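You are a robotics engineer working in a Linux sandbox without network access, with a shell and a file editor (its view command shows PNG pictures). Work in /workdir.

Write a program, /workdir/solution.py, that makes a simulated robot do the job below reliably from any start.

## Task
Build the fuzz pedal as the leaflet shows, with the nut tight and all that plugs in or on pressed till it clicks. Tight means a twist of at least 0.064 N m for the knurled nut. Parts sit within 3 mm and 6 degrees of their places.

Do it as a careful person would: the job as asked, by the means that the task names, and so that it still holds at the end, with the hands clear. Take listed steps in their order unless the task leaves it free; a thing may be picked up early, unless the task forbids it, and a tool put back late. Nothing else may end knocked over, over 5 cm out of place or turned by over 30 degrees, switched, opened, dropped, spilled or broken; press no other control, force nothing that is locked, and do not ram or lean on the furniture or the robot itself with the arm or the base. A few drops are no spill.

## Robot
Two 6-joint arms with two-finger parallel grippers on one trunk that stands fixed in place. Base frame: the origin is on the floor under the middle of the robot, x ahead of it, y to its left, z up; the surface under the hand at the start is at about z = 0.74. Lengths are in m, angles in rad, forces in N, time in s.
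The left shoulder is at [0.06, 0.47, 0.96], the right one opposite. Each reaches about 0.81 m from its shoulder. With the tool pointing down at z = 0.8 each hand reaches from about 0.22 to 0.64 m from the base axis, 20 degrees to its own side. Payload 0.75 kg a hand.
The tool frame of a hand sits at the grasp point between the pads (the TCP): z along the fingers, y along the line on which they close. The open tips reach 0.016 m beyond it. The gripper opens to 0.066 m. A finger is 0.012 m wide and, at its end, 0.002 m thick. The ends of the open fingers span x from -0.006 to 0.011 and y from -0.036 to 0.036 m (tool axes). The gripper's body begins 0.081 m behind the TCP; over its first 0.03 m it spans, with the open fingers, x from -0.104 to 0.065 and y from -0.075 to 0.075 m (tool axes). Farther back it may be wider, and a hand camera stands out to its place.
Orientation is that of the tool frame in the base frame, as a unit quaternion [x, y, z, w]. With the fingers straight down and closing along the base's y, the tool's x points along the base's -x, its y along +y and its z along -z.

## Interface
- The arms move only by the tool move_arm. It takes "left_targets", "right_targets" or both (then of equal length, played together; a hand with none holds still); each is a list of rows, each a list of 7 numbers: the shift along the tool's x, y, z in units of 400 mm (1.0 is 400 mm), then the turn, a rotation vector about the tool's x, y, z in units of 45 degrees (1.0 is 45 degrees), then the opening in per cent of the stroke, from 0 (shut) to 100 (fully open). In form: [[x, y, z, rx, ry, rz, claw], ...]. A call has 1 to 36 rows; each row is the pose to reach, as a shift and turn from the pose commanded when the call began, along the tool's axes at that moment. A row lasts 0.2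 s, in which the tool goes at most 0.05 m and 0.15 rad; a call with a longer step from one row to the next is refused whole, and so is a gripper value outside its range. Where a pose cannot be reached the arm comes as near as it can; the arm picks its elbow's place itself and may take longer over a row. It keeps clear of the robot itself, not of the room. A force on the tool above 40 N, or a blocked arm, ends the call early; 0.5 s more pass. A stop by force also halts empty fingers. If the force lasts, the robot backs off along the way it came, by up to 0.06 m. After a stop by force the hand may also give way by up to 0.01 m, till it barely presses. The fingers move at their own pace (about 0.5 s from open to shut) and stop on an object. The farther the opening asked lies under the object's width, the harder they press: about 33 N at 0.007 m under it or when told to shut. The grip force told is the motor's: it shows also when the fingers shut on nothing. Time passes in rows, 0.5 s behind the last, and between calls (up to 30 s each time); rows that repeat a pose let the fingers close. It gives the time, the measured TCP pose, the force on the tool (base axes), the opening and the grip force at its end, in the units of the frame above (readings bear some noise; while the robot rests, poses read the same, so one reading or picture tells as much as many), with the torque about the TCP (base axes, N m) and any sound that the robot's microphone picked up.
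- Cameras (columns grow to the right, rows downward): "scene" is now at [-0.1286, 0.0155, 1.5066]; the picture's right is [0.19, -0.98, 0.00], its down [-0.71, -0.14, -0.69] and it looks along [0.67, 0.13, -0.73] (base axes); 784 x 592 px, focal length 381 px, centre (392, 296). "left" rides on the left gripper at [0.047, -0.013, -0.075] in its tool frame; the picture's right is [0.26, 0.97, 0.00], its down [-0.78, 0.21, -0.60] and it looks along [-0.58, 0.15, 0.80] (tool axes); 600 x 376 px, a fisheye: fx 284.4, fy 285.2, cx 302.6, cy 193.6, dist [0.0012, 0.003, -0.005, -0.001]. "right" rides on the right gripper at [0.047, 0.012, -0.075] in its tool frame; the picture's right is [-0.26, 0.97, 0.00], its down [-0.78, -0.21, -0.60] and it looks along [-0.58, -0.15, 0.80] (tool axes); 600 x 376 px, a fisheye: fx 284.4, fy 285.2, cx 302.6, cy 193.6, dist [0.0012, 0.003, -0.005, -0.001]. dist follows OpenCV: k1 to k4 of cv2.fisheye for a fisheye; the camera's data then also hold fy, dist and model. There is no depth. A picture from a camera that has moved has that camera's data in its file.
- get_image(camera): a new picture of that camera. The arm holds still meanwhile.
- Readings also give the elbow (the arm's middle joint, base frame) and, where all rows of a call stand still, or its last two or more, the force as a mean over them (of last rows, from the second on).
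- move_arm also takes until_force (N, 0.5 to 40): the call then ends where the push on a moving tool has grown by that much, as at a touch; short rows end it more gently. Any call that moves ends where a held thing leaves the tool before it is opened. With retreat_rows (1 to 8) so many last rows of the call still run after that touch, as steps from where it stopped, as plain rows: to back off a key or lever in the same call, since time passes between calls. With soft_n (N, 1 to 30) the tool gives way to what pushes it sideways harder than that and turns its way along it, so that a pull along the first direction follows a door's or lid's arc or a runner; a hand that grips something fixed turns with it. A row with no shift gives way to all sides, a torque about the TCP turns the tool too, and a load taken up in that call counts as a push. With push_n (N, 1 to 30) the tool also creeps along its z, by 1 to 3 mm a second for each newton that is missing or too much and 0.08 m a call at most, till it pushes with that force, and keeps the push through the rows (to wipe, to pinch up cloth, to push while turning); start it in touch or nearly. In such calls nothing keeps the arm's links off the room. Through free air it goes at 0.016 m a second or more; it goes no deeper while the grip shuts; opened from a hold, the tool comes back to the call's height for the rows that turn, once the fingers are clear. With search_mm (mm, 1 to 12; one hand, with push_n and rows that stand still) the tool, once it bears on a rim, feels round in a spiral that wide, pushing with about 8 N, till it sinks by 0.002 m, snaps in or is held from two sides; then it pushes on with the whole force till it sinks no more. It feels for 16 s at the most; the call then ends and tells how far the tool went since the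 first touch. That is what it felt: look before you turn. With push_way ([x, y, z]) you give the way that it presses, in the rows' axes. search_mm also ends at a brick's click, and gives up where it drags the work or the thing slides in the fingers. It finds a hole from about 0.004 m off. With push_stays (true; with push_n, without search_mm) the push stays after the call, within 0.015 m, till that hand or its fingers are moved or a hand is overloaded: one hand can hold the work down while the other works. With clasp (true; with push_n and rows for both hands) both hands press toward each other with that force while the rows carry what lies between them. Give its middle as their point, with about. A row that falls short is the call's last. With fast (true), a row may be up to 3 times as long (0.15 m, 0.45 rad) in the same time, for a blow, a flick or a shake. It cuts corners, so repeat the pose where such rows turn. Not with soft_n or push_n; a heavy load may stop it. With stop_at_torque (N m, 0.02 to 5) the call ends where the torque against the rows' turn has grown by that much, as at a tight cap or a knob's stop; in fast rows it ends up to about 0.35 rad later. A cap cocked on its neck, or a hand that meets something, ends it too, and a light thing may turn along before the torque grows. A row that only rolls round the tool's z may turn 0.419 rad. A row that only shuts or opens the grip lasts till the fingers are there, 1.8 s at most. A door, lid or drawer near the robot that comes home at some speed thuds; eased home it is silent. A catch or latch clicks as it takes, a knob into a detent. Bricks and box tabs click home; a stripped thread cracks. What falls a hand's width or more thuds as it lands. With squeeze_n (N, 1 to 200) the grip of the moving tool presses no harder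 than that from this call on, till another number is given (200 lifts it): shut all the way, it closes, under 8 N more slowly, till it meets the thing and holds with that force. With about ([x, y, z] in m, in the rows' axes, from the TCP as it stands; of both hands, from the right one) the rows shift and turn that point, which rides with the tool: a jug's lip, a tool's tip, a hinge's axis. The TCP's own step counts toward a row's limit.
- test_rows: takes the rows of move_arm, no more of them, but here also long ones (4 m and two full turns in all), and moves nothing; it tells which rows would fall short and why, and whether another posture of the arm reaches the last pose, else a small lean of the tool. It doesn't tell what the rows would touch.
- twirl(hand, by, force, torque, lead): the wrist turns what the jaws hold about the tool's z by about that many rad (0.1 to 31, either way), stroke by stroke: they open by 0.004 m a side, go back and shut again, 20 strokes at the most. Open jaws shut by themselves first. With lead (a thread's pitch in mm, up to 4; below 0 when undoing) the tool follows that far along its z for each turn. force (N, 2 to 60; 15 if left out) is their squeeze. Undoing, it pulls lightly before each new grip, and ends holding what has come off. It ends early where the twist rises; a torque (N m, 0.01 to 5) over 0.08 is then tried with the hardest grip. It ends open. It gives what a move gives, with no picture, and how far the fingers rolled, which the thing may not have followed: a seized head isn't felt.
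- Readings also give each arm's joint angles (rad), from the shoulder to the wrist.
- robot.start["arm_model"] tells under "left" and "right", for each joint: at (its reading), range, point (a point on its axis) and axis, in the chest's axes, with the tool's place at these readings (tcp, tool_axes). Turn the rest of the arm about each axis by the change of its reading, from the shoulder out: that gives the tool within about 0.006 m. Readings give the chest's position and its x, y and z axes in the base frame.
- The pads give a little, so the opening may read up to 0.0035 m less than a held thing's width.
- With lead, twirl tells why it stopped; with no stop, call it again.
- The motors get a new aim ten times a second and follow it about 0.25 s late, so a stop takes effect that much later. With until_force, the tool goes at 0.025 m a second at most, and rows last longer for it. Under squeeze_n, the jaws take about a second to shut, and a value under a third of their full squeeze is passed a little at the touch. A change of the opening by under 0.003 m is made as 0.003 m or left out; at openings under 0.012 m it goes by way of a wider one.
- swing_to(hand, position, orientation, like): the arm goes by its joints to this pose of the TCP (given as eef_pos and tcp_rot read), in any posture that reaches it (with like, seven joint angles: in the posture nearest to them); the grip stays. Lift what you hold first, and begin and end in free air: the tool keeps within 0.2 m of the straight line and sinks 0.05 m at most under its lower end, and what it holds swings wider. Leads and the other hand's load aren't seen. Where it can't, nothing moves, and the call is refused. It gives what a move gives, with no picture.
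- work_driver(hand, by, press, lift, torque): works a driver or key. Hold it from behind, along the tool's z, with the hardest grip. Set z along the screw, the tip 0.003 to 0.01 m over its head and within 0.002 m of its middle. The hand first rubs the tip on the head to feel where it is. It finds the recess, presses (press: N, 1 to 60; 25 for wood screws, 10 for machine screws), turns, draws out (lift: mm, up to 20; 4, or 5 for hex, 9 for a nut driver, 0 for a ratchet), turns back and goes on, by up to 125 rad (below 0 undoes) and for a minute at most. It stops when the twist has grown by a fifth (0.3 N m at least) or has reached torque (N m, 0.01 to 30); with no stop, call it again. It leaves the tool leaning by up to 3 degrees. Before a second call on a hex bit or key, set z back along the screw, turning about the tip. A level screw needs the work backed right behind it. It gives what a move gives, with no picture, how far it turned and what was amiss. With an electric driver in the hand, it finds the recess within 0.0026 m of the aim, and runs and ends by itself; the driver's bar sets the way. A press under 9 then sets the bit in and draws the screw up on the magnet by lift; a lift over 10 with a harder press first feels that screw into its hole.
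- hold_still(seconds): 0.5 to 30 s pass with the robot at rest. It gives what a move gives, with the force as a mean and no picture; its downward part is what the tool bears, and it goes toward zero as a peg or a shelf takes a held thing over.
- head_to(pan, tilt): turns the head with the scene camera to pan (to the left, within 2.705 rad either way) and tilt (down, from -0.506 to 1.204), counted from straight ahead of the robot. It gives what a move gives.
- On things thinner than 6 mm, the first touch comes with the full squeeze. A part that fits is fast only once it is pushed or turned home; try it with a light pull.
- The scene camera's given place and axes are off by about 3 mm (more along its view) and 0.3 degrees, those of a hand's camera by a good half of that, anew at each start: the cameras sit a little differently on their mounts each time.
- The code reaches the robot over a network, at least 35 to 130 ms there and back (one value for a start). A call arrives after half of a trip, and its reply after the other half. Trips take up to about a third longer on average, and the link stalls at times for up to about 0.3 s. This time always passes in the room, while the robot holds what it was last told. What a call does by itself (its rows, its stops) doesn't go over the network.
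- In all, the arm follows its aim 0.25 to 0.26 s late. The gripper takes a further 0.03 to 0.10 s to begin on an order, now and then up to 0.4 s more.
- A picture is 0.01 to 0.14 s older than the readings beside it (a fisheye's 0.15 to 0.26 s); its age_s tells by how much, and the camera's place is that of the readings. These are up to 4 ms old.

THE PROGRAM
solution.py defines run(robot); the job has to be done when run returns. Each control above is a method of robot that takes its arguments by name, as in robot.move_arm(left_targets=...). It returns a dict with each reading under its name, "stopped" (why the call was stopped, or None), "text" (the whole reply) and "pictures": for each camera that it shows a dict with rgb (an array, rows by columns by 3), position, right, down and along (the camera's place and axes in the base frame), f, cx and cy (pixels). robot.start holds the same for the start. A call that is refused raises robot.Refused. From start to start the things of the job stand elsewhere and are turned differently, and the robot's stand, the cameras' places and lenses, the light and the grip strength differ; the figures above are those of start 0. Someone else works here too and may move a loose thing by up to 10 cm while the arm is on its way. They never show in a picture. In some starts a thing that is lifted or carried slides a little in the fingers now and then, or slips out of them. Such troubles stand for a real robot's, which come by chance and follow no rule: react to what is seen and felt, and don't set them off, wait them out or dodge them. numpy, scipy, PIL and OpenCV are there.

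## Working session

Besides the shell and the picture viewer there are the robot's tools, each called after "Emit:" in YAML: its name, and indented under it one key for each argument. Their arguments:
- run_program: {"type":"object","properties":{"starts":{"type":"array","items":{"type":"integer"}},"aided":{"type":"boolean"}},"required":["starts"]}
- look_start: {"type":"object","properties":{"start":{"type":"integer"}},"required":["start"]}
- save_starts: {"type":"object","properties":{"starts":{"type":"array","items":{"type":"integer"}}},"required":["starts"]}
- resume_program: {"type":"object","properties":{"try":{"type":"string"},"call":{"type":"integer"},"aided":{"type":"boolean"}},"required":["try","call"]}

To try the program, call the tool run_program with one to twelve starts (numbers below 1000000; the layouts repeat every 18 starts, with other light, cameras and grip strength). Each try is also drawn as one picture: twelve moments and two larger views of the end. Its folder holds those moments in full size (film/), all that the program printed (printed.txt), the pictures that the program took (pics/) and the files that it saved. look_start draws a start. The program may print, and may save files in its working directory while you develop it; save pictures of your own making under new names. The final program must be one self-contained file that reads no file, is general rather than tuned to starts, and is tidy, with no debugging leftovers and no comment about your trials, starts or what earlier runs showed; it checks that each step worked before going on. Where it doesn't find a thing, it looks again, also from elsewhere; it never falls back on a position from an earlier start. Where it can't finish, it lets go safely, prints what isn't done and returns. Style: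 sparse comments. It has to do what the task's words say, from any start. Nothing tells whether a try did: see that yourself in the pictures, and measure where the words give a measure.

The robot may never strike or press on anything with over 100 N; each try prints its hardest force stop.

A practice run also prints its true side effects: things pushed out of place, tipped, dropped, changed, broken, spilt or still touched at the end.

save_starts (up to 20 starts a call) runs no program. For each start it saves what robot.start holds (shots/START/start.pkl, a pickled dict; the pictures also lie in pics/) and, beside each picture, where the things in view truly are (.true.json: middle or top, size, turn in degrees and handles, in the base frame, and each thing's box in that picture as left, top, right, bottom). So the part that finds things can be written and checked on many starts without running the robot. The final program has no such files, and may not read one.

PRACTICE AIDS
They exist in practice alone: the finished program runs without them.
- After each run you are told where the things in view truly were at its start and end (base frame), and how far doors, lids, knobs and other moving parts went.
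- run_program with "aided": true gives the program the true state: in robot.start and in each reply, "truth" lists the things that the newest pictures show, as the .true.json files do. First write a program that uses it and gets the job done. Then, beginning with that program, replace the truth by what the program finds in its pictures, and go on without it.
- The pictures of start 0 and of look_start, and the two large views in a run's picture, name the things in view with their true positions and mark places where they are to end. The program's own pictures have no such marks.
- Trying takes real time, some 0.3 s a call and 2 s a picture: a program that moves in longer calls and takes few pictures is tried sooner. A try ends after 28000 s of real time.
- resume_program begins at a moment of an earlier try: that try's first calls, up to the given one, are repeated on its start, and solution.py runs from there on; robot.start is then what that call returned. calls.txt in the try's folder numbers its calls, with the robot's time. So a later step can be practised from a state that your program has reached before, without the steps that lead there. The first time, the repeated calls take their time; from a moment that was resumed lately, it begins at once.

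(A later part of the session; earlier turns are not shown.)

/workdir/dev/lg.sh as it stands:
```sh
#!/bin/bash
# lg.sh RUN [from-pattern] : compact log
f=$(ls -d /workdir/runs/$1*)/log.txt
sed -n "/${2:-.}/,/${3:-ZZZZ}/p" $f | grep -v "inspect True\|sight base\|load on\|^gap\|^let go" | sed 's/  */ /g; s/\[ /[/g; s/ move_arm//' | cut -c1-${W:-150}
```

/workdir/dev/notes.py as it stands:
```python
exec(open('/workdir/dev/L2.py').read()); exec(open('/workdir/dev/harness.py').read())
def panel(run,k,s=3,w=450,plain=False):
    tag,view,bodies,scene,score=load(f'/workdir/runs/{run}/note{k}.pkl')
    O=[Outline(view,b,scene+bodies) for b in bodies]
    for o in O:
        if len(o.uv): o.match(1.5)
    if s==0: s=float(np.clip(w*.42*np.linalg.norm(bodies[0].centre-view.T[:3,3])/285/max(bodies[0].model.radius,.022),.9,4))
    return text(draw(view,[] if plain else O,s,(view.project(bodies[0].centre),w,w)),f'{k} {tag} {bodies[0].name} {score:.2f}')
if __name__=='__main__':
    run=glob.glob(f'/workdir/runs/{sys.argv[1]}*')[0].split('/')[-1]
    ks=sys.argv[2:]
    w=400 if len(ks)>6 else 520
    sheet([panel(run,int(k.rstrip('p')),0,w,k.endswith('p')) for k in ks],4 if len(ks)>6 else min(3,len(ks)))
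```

View /workdir/pics/m.png

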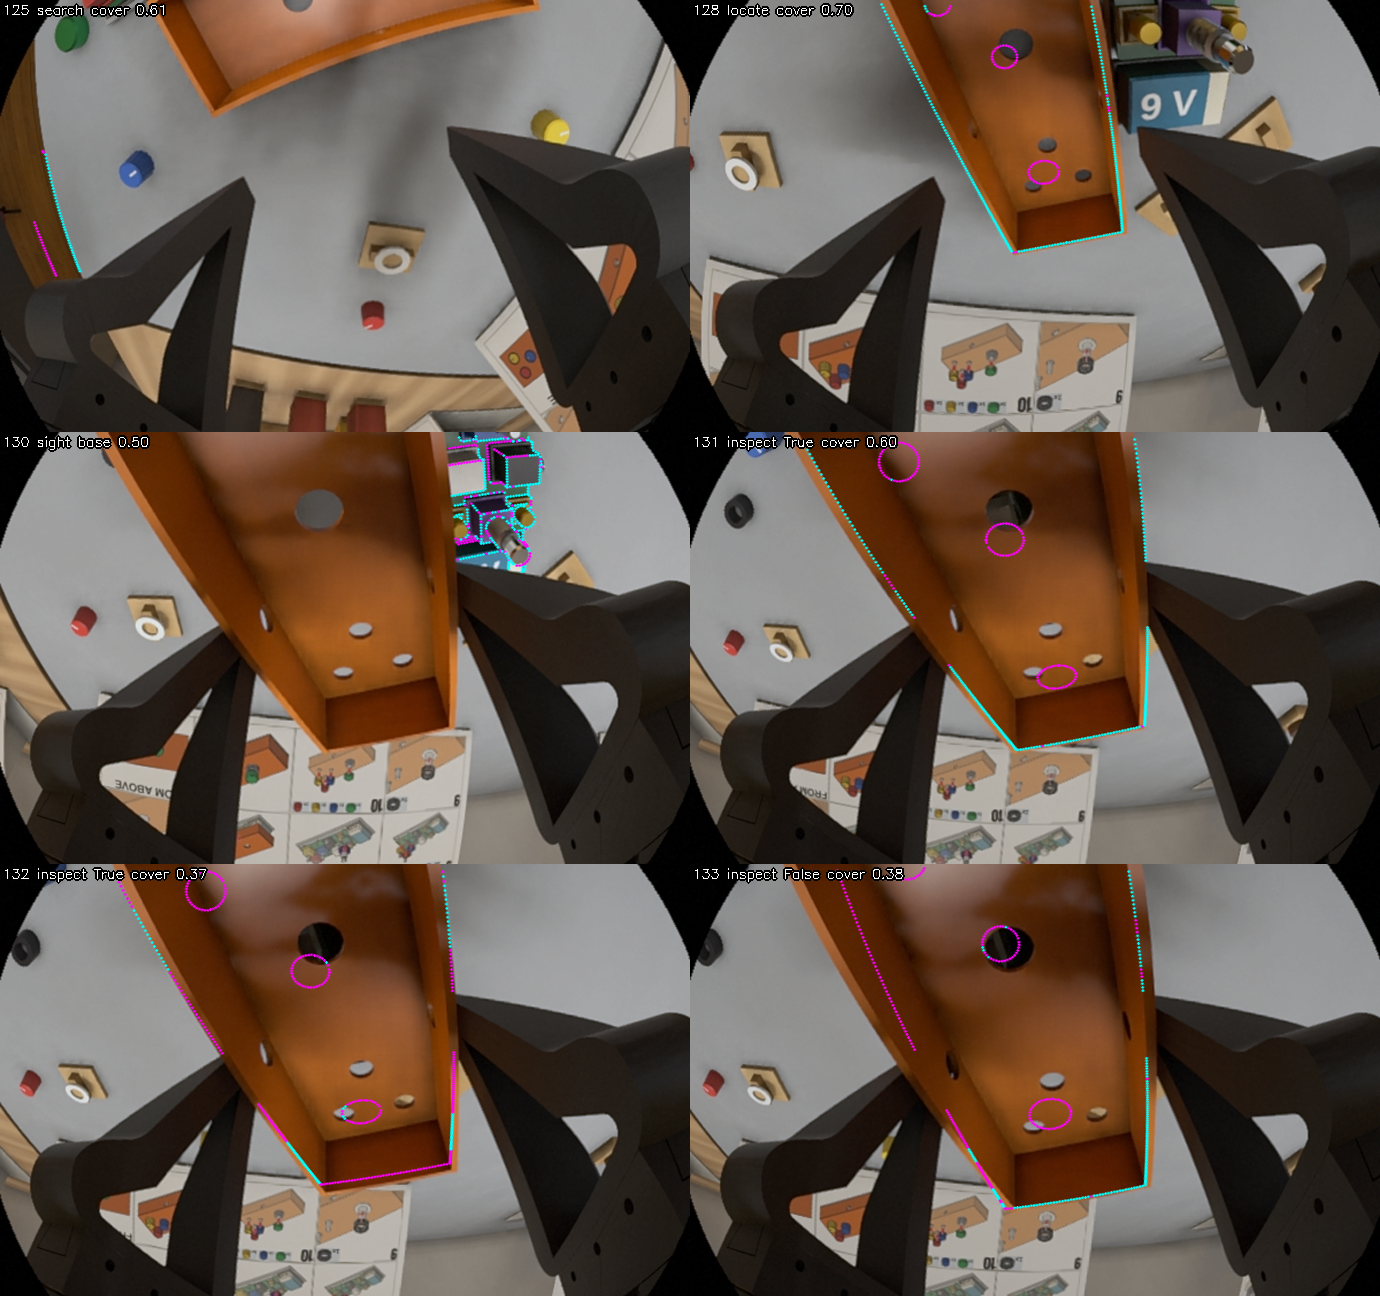

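```bash
cd /workdir && for f in runs/053_start29 runs/053_start34; do grep -B4 "\] stopped" $f/log.txt | cut -c1-130; done; dev/lg.sh 053_start31 "===== black jack" "===== blue pot" | head -40;  dev/lg.sh 053_start31 "===== battery" "===== board" | head -20; sed -n 545,562p runs/053_start34/calls.txt | cut -c1-160
```

```text
  note 2 locate base score 0.72 d [-0.27  1.67 -0.36] [-0.18  0.54  0.12]
TRIM [-0.68  3.34 -0.5 ]
take left base miss [-2.86  0.13 -1.71] tilt 7
gap 0.0351 0.0358 25.2 miss [-2.83  0.19 -2.01]
   [71 move_arm] stopped in row 3 (left hand): the held thing left the tool; the commanded pose is now the measured one
  note 25 locate transistor 1 score 0.69 d [-2.72  4.61 -0.13] [-0.11 -0.34 -1.16]
take right transistor 1 miss [-1.76  0.07  0.67] tilt 42
gap 0.0089 0.0088 25.7 miss [-2.35 -0.73  0.77]
  note 26 inspect True transistor 1 score 0.68 d [-1.95 -0.09 -0.03] [ 0.    0.19 -2.31]
   [163 move_arm] stopped in row 25 (right hand): the held thing left the tool; the commanded pose is now the measured one
--
===== cover
  note 120 locate cover score 0.59 d [-0.59  0.29 -0.04] [0.   0.58 0.07]
take right cover miss [ 0.17  0.01 -0.5 ] tilt 6
gap 0.0594 0.06 25.5 miss [-0.19  0.23 -0.22]
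   [546 move_arm] stopped in row 3 (right hand): the held thing left the tool; the commanded pose is now the measured one
--
  note 123 locate cover score 0.59 d [ 0.05 -0.39 -0.03] [-0.71  0.45  0.05]
take right cover miss [-0.3   0.31  0.31] tilt 6
gap 0.0594 0.06 26.3 miss [0.2  0.17 1.02]
  note 124 inspect True cover score 0.61 d [-0.02 -0.26  0.19] [0.16 0.25 0.27]
   [560 move_arm] stopped in row 6 (right hand): the held thing left the tool; the commanded pose is now the measured one
===== black jack
 note 60 locate black jack score 0.45 d [-1.19 -0.17 -0.11] [0.31 0.24 -0.05]
take right black jack miss [-0.67 2.02 1.66] tilt 14
 slid? 0.27 0.37 [6.19 -0.04 4.65 -0.29 -3.91 -1. ]
 slid? 0.3 0.34 [0.59 -0.23 -0.92 1.8 -1.68 -1.6 ]
AGAIN [1.47 -0.02 6.06]
 slid? 0.27 0.42 [5.55 0.18 4.75 1.18 -3.89 -0.44]
 note 66 inspect False black jack score 0.42 d [5.55 0.18 4.75] [1.18 -3.89 -0.44]
Trouble with fitting the black jack: the black jack has slid in the fingers
put [0.74 -0.16 -0.2 ] [-6.3 -6.1 5.7] tilt 14
 note 68 locate black jack score 0.50 d [0.17 0.57 -0.03] [0.73 0.12 0.34]
TRIM [-1.34 -1.15 -3.2 ]
take right black jack miss [-1.25 -0.5 -1.84] tilt 14
 slid? 0.17 0.43 [2.06 -0.57 2.31 0.28 -4.15 -0.17]
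 note 70 inspect False black jack score 0.43 d [2.06 -0.57 2.31] [0.28 -4.15 -0.17]
Trouble with fitting the black jack: the black jack has slid in the fingers
 slid? 0.32 0.4 [-0.76 -0.14 -2.7 0.15 -1.56 0.91]
put [1.66 0.28 2.45] [-5.9 -5.7 3.7] tilt 14
 note 72 locate black jack score 0.43 d [0.43 0.02 0.03] [0.74 0.17 0.06]
take right black jack miss [-3.38 -4.23 -4.68] tilt 14
Trouble with fitting the black jack: the black jack is not in the fingers
 note 73 search black jack score 0.69 d [1.29 0.18 7.42] [0. 0. 0.]
 note 74 search black jack score 0.61 d [-0.16 0.14 7.53] [0. 0. 0.]
 note 75 locate black jack score 0.75 d [2.11 -0.07 -0.11] [-0.85 -0.83 -0.7 ]
take right black jack miss [-0.08 0.73 0.1 ] tilt 15
 slid? 0.31 0.32 [0.17 0.09 -2.32 2.16 -15.68 1.75]
ABOVE [0.28 0.57 6.8 ]
ENTER -1.0 [1.4 1.28 1.52] [-2.5 -2.9 4.1]
PRESS 8 [1.5 1.38 0.72] [1.4 1.3 13.7]
 [353] heard: snap
PRESS 14 [1.26 1.4 -0.4 ] [1. -0.1 17.3]
== checkpoint 358 black jack t=611.9 real=564
===== white jack
 note 81 locate white jack score 0.53 d [-1.89 0.13 -0.06] [-0.27 1.27 1.32]
TRIM [-0.81 -1.98 -2.9 ]
take right white jack miss [0.9 0.09 2.12] tilt 13
 slid? 0.32 0.43 [1.69 -0.38 -1.71 1.43 0.79 0.92]
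ABOVE [0.21 -0.24 6.68]
ENTER -1.0 [0.7 1.75 1.46] [-3.5 -3.5 2.7]
PRESS 8 [0.96 2.16 1.04] [2.1 2.2 13.4]
===== battery
 note 1 locate battery score 0.59 d [0.4 0.13 0.06] [-0.31 -0.2 -0. ]
take left battery miss [0.57 -0.83 0.39] tilt 0
 slid? 0.3 0.34 [0.08 0.12 -0.86 -0.43 -0.89 -0.06]
put [1.16 0.53 1. ] [-2.1 5.7 2.5] tilt 1
 note 4 locate battery score 0.61 d [-2.14 -2.37 -0.63] [0.48 -1.36 -0.25]
take right battery miss [0.65 -1.32 -0.25] tilt 6
ABOVE [-0.08 -1.22 7.55]
ENTER -1.0 [0.2 -0.04 2.42] [-2. -3.8 9. ]
PRESS 8 [0.11 0.16 1.92] [0.6 0.8 9.5]
PRESS 14 [-0.13 0.18 1.72] [0.7 0.4 17.1]
PRESS 20 [-0.07 0.25 1.43] [1.1 1.5 24.2]
PRESS 26 [-0.17 0.25 1.23] [0.7 1.3 27.3]
 slid? 0.27 0.51 [1.1 -0.19 -0.8 0.13 9.44 0.14]
 note 10 inspect False battery score 0.51 d [1.1 -0.19 -0.8 ] [0.13 9.44 0.14]
Trouble with fitting the battery: the battery has slid in the fingers
 slid? 0.17 0.56 [1.09 -0.17 -0.9 -0.41 9.38 -0.03]
 note 11 inspect False battery score 0.56 d [1.09 -0.17 -0.9 ] [-0.41 9.38 -0.03]
put [0.42 1.12 0.37] [1.4 0.1 10.8] tilt 15
 note 12 locate battery score 0.53 d [0.49 -0.33 -0.19] [0.48 -1.14 -0.26]
545 907.7 s move_arm
546 909.1 s move_arm
547 910.6 s move_arm
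548 911.4 s swing_to
549 918.6 s move_arm
550 918.7 s get_image
551 925.0 s move_arm
552 925.0 s get_image
553 929.3 s move_arm
554 929.3 s get_image
555 930.6 s move_arm
556 931.8 s move_arm
557 932.9 s move_arm
558 934.1 s move_arm
559 934.2 s get_image
560 936.4 s move_arm
561 937.4 s move_arm
562 938.2 s swing_to
```

```bash
cd /workdir && export OMP_NUM_THREADS=1 && python3 dev/notes.py 053_start31 60 61 66 68 69 70 72 75 && cp pics/m.png pics/m2.png && python3 dev/notes.py 053_start24 139 140 141 143 146 147 148p 149p
```

```text
(no output)
```

View /workdir/pics/m2.png

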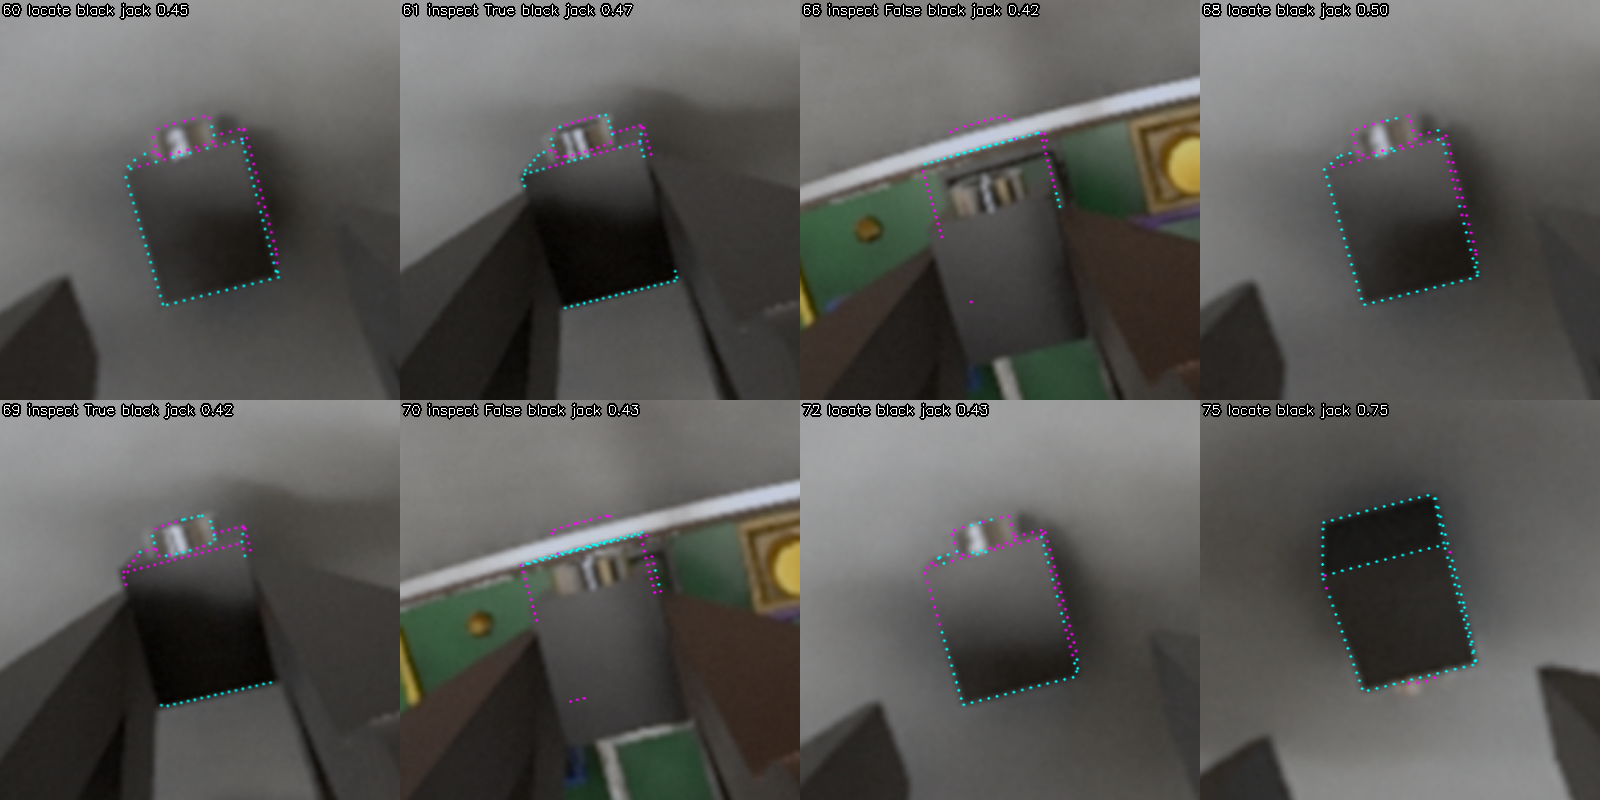

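View /workdir/pics/m.png

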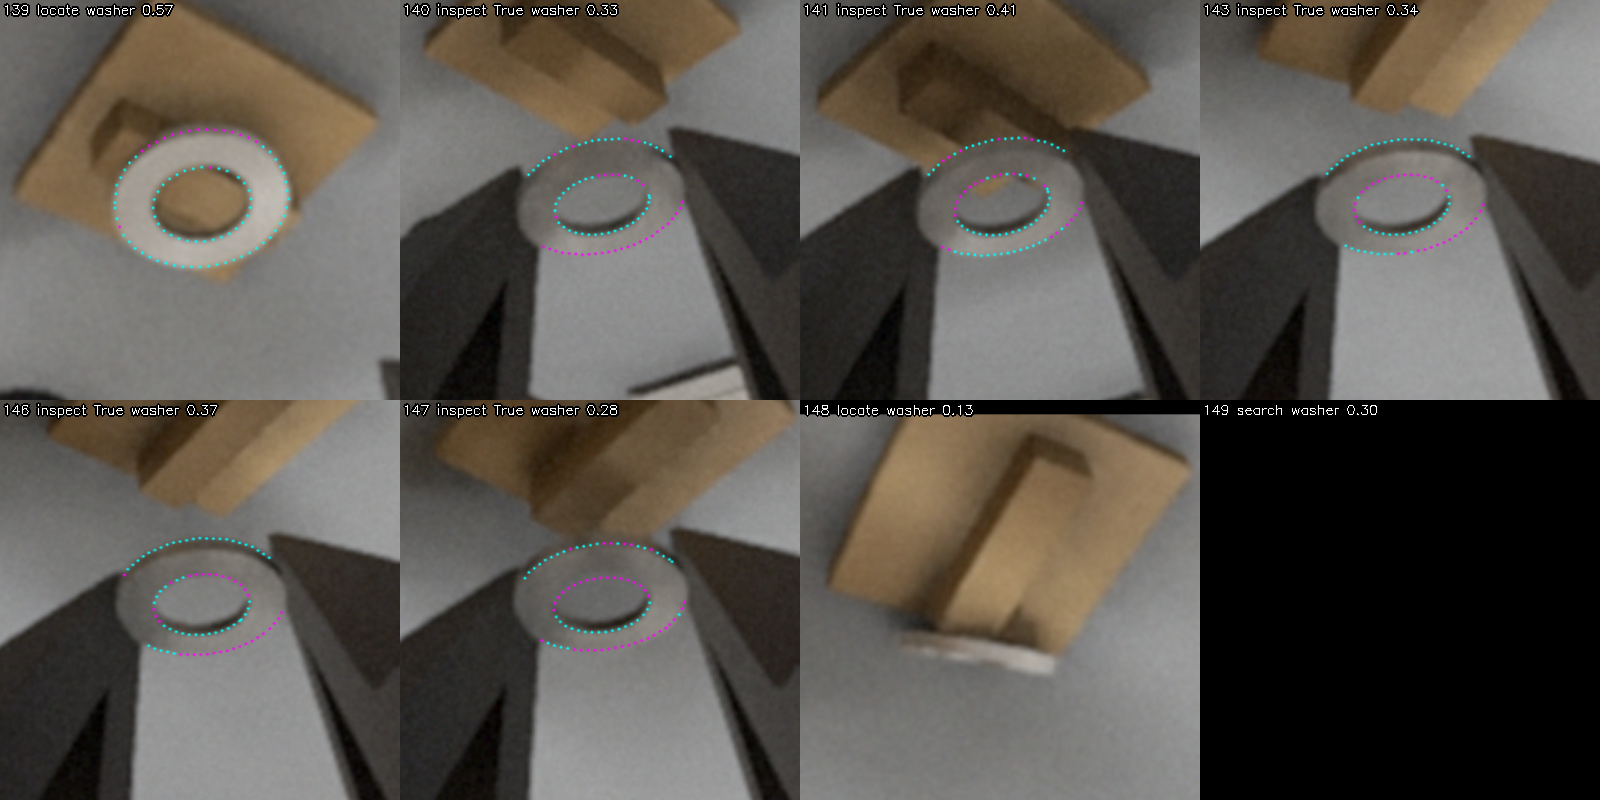

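```bash
cd /workdir && dev/lg.sh 053_start29 "===== washer" "===== nut" | grep -v "slid?" | head -64; grep -h -A12 "===== washer" runs/053*/log.txt | grep "inspect\|slid" | cut -c1-120 | head -30
```

```text
===== washer
 note 119 locate washer score 0.64 d [-0.7 0.19 0.12] [0.28 -0.48 7.96]
take right washer miss [-0.23 -0.5 -0.34] tilt 43
ABOVE [0.98 -0.33 19.57]
 [545] heard: pop
ENTER 14.2 [2.2 1.33 18.53] [-2.4 -4.8 2.4]
 [546] heard: snap
ABOVE [-0.11 0.03 19.59]
ENTER 14.2 [-0.26 0.22 14.47] [-2.9 -4.9 2.2]
ENTER 10.4 [0.1 0.71 12.45] [-1.4 -0.7 0.7]
ENTER 6.6 [-0.07 -1.31 6.65] [0.2 -0.1 1.9]
ENTER 2.8 [0.52 -0.03 6.66] [-5.2 -8.6 4.8]
AGAIN [-1.09 -1.34 16.34]
ABOVE [-0.19 0.17 18.75]
ENTER 14.2 [2.17 1.61 18.22] [-0.4 0.8 3. ]
AGAIN [-0.34 -1.41 18.87]
ABOVE [1.14 -0.71 18.19]
 [589] heard: pop
ENTER 14.2 [1.14 0.19 16.3 ] [-0.4 -1.5 0.2]
 [590] heard: snap
ENTER 10.4 [-1.07 -0.78 8.59] [-3. -5.6 1.5]
ENTER 6.6 [-0.49 0.58 7.89] [-0.7 -2.2 1.6]
ENTER 2.8 [1.08 0.26 5.17] [-4.1 -5.6 4.1]
 [593] heard: pop
ENTER -1.0 [1.72 1.85 5.45] [-3.3 -6.8 6.3]
 [594] heard: snap
 note 145 inspect False washer score 0.46 d [-2.29 0.02 4.27] [-0.72 22.68 2.99]
Trouble with fitting the washer: the washer has slid in the fingers
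put [-0.18 -1.41 -0.67] [-3.1 -1.9 2. ] tilt 43
 note 147 locate washer score 0.68 d [0.68 1.96 0.18] [0.23 -0.52 -2.93]
TRIM [1.14 1.36 3.05]
take right washer miss [-1.04 -0.17 -4.69] tilt 43
Trouble with fitting the washer: the washer is not in the fingers
 note 148 search washer score 0.48 d [1.88 1.13 6.9 ] [0. 0. 0.]
 note 149 locate washer score 0.52 d [-0.78 -0.78 -0.07] [-0.35 0.84 3.06]
TRIM [-1.42 0.9 -1.09]
take right washer miss [0.12 -1.24 -1.43] tilt 41
ABOVE [0.71 -0.19 18.64]
ENTER 14.2 [0.18 -1.09 13.8 ] [0. 1.3 1.2]
ENTER 10.4 [-0.26 -0.29 12.2 ] [-2.3 -2.7 2. ]
ENTER 6.6 [-0.35 0.42 6.82] [-2.6 -5.5 2.2]
ENTER 2.8 [0.14 1.29 6.51] [-3.2 -5.8 4.5]
ABOVE [0.35 0.18 20.32]
ENTER 14.2 [0.99 -0.52 14.25] [0.3 -2.3 1.4]
ENTER 10.4 [0.66 -0.25 12.23] [-2.6 -5.7 1.5]
ENTER 6.6 [-0.25 0.55 6.25] [-2.1 -2.3 1.1]
ENTER 2.8 [0.43 -1.23 1.03] [-1.2 -1.8 1.8]
ENTER -1.0 [0.64 -0.13 -0.17] [-2.1 -1.5 1.9]
 note 160 check washer score 0.74 d [0.61 0.07 0.91] [-1.54 2.49 0.07]
== checkpoint 659 washer t=1029.8 real=681
===== nut
  note 104 inspect True washer score 0.41 d [-1.3  -0.07 -0.09] [ 0.1  -0.25  0.05]
  note 105 inspect True washer score 0.41 d [-1.45 -0.15 -0.03] [ 0.09 -0.13  0.16]
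  note 107 inspect True washer score 0.42 d [-1.48 -0.2  -0.03] [ 0.01 -0.06 -0.21]
   slid? 0.16 0.33 [ 0.26 -0.15 -2.4   1.99 -2.25 -4.1 ]
  note 140 inspect True washer score 0.33 d [ 0.26 -0.15 -2.4 ] [ 1.99 -2.25 -4.1 ]
   slid? 0.16 0.41 [ 0.25 -0.09 -2.34  2.52 -2.88 -4.23]
  note 141 inspect True washer score 0.41 d [ 0.25 -0.09 -2.34] [ 2.52 -2.88 -4.23]
  note 119 inspect True washer score 0.36 d [-0.8  -0.03 -0.02] [ 0.14  0.1  -0.08]
  note 120 inspect True washer score 0.45 d [-0.89 -0.11 -0.05] [ 0.1  -0.03 -0.34]
  note 122 inspect True washer score 0.45 d [-0.93 -0.1  -0.05] [ 0.1  -0.12  0.21]
  note 124 inspect True washer score 0.41 d [-0.86 -0.08 -0.05] [ 0.07 -0.08 -0.26]
  note 120 inspect True washer score 0.55 d [ 0.29  0.09 -0.  ] [ 0.04  0.18 -0.24]
  note 121 inspect True washer score 0.43 d [0.4  0.08 0.01] [ 0.02  0.2  -0.36]
  note 123 inspect True washer score 0.45 d [0.41 0.1  0.01] [ 0.02  0.23 -0.21]
   slid? 0.28 0.34 [ 0.08  0.06 -1.22 -0.33 -0.23 -0.12]
  note 117 inspect True washer score 0.28 d [-0.47 -0.1  -0.05] [-0.   -0.11 -0.11]
  note 118 inspect True washer score 0.49 d [-0.58 -0.2  -0.05] [-0.03 -0.17 -0.12]
  note 120 inspect True washer score 0.47 d [-0.55 -0.12 -0.05] [ 0.   -0.22  0.02]
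  note 134 inspect True washer score 0.38 d [ 0.17 -0.11 -0.02] [-0.06 -0.2  -0.37]
  note 135 inspect True washer score 0.47 d [ 0.27  0.02 -0.04] [ 0.03 -0.03 -0.07]
  note 137 inspect True washer score 0.46 d [ 0.23 -0.03 -0.04] [ 0.05 -0.13  0.21]
  note 117 inspect True washer score 0.50 d [ 0.03  0.01 -0.  ] [-0.05  0.01 -0.15]
  note 118 inspect True washer score 0.57 d [-0.    0.   -0.01] [-0.03 -0.08  0.03]
  note 120 inspect True washer score 0.55 d [ 0.   -0.01 -0.01] [-0.03 -0.08  0.22]
   slid? 0.33 0.34 [ 0.52 -0.04  0.15  0.81 -1.48 -0.44]
  note 118 inspect True washer score 0.33 d [ 0.67  0.04 -0.03] [ 0.04 -0.16 -0.07]
  note 119 inspect True washer score 0.37 d [ 0.57 -0.1  -0.03] [ 0.08 -0.14  0.08]
  note 128 inspect True washer score 0.43 d [ 0.79 -0.11 -0.04] [ 0.02 -0.15  0.37]
  note 129 inspect True washer score 0.48 d [ 0.67 -0.1  -0.04] [-0.07 -0.24  0.26]
  note 131 inspect True washer score 0.47 d [ 0.68 -0.07 -0.05] [-0.06 -0.36 -0.06]
```

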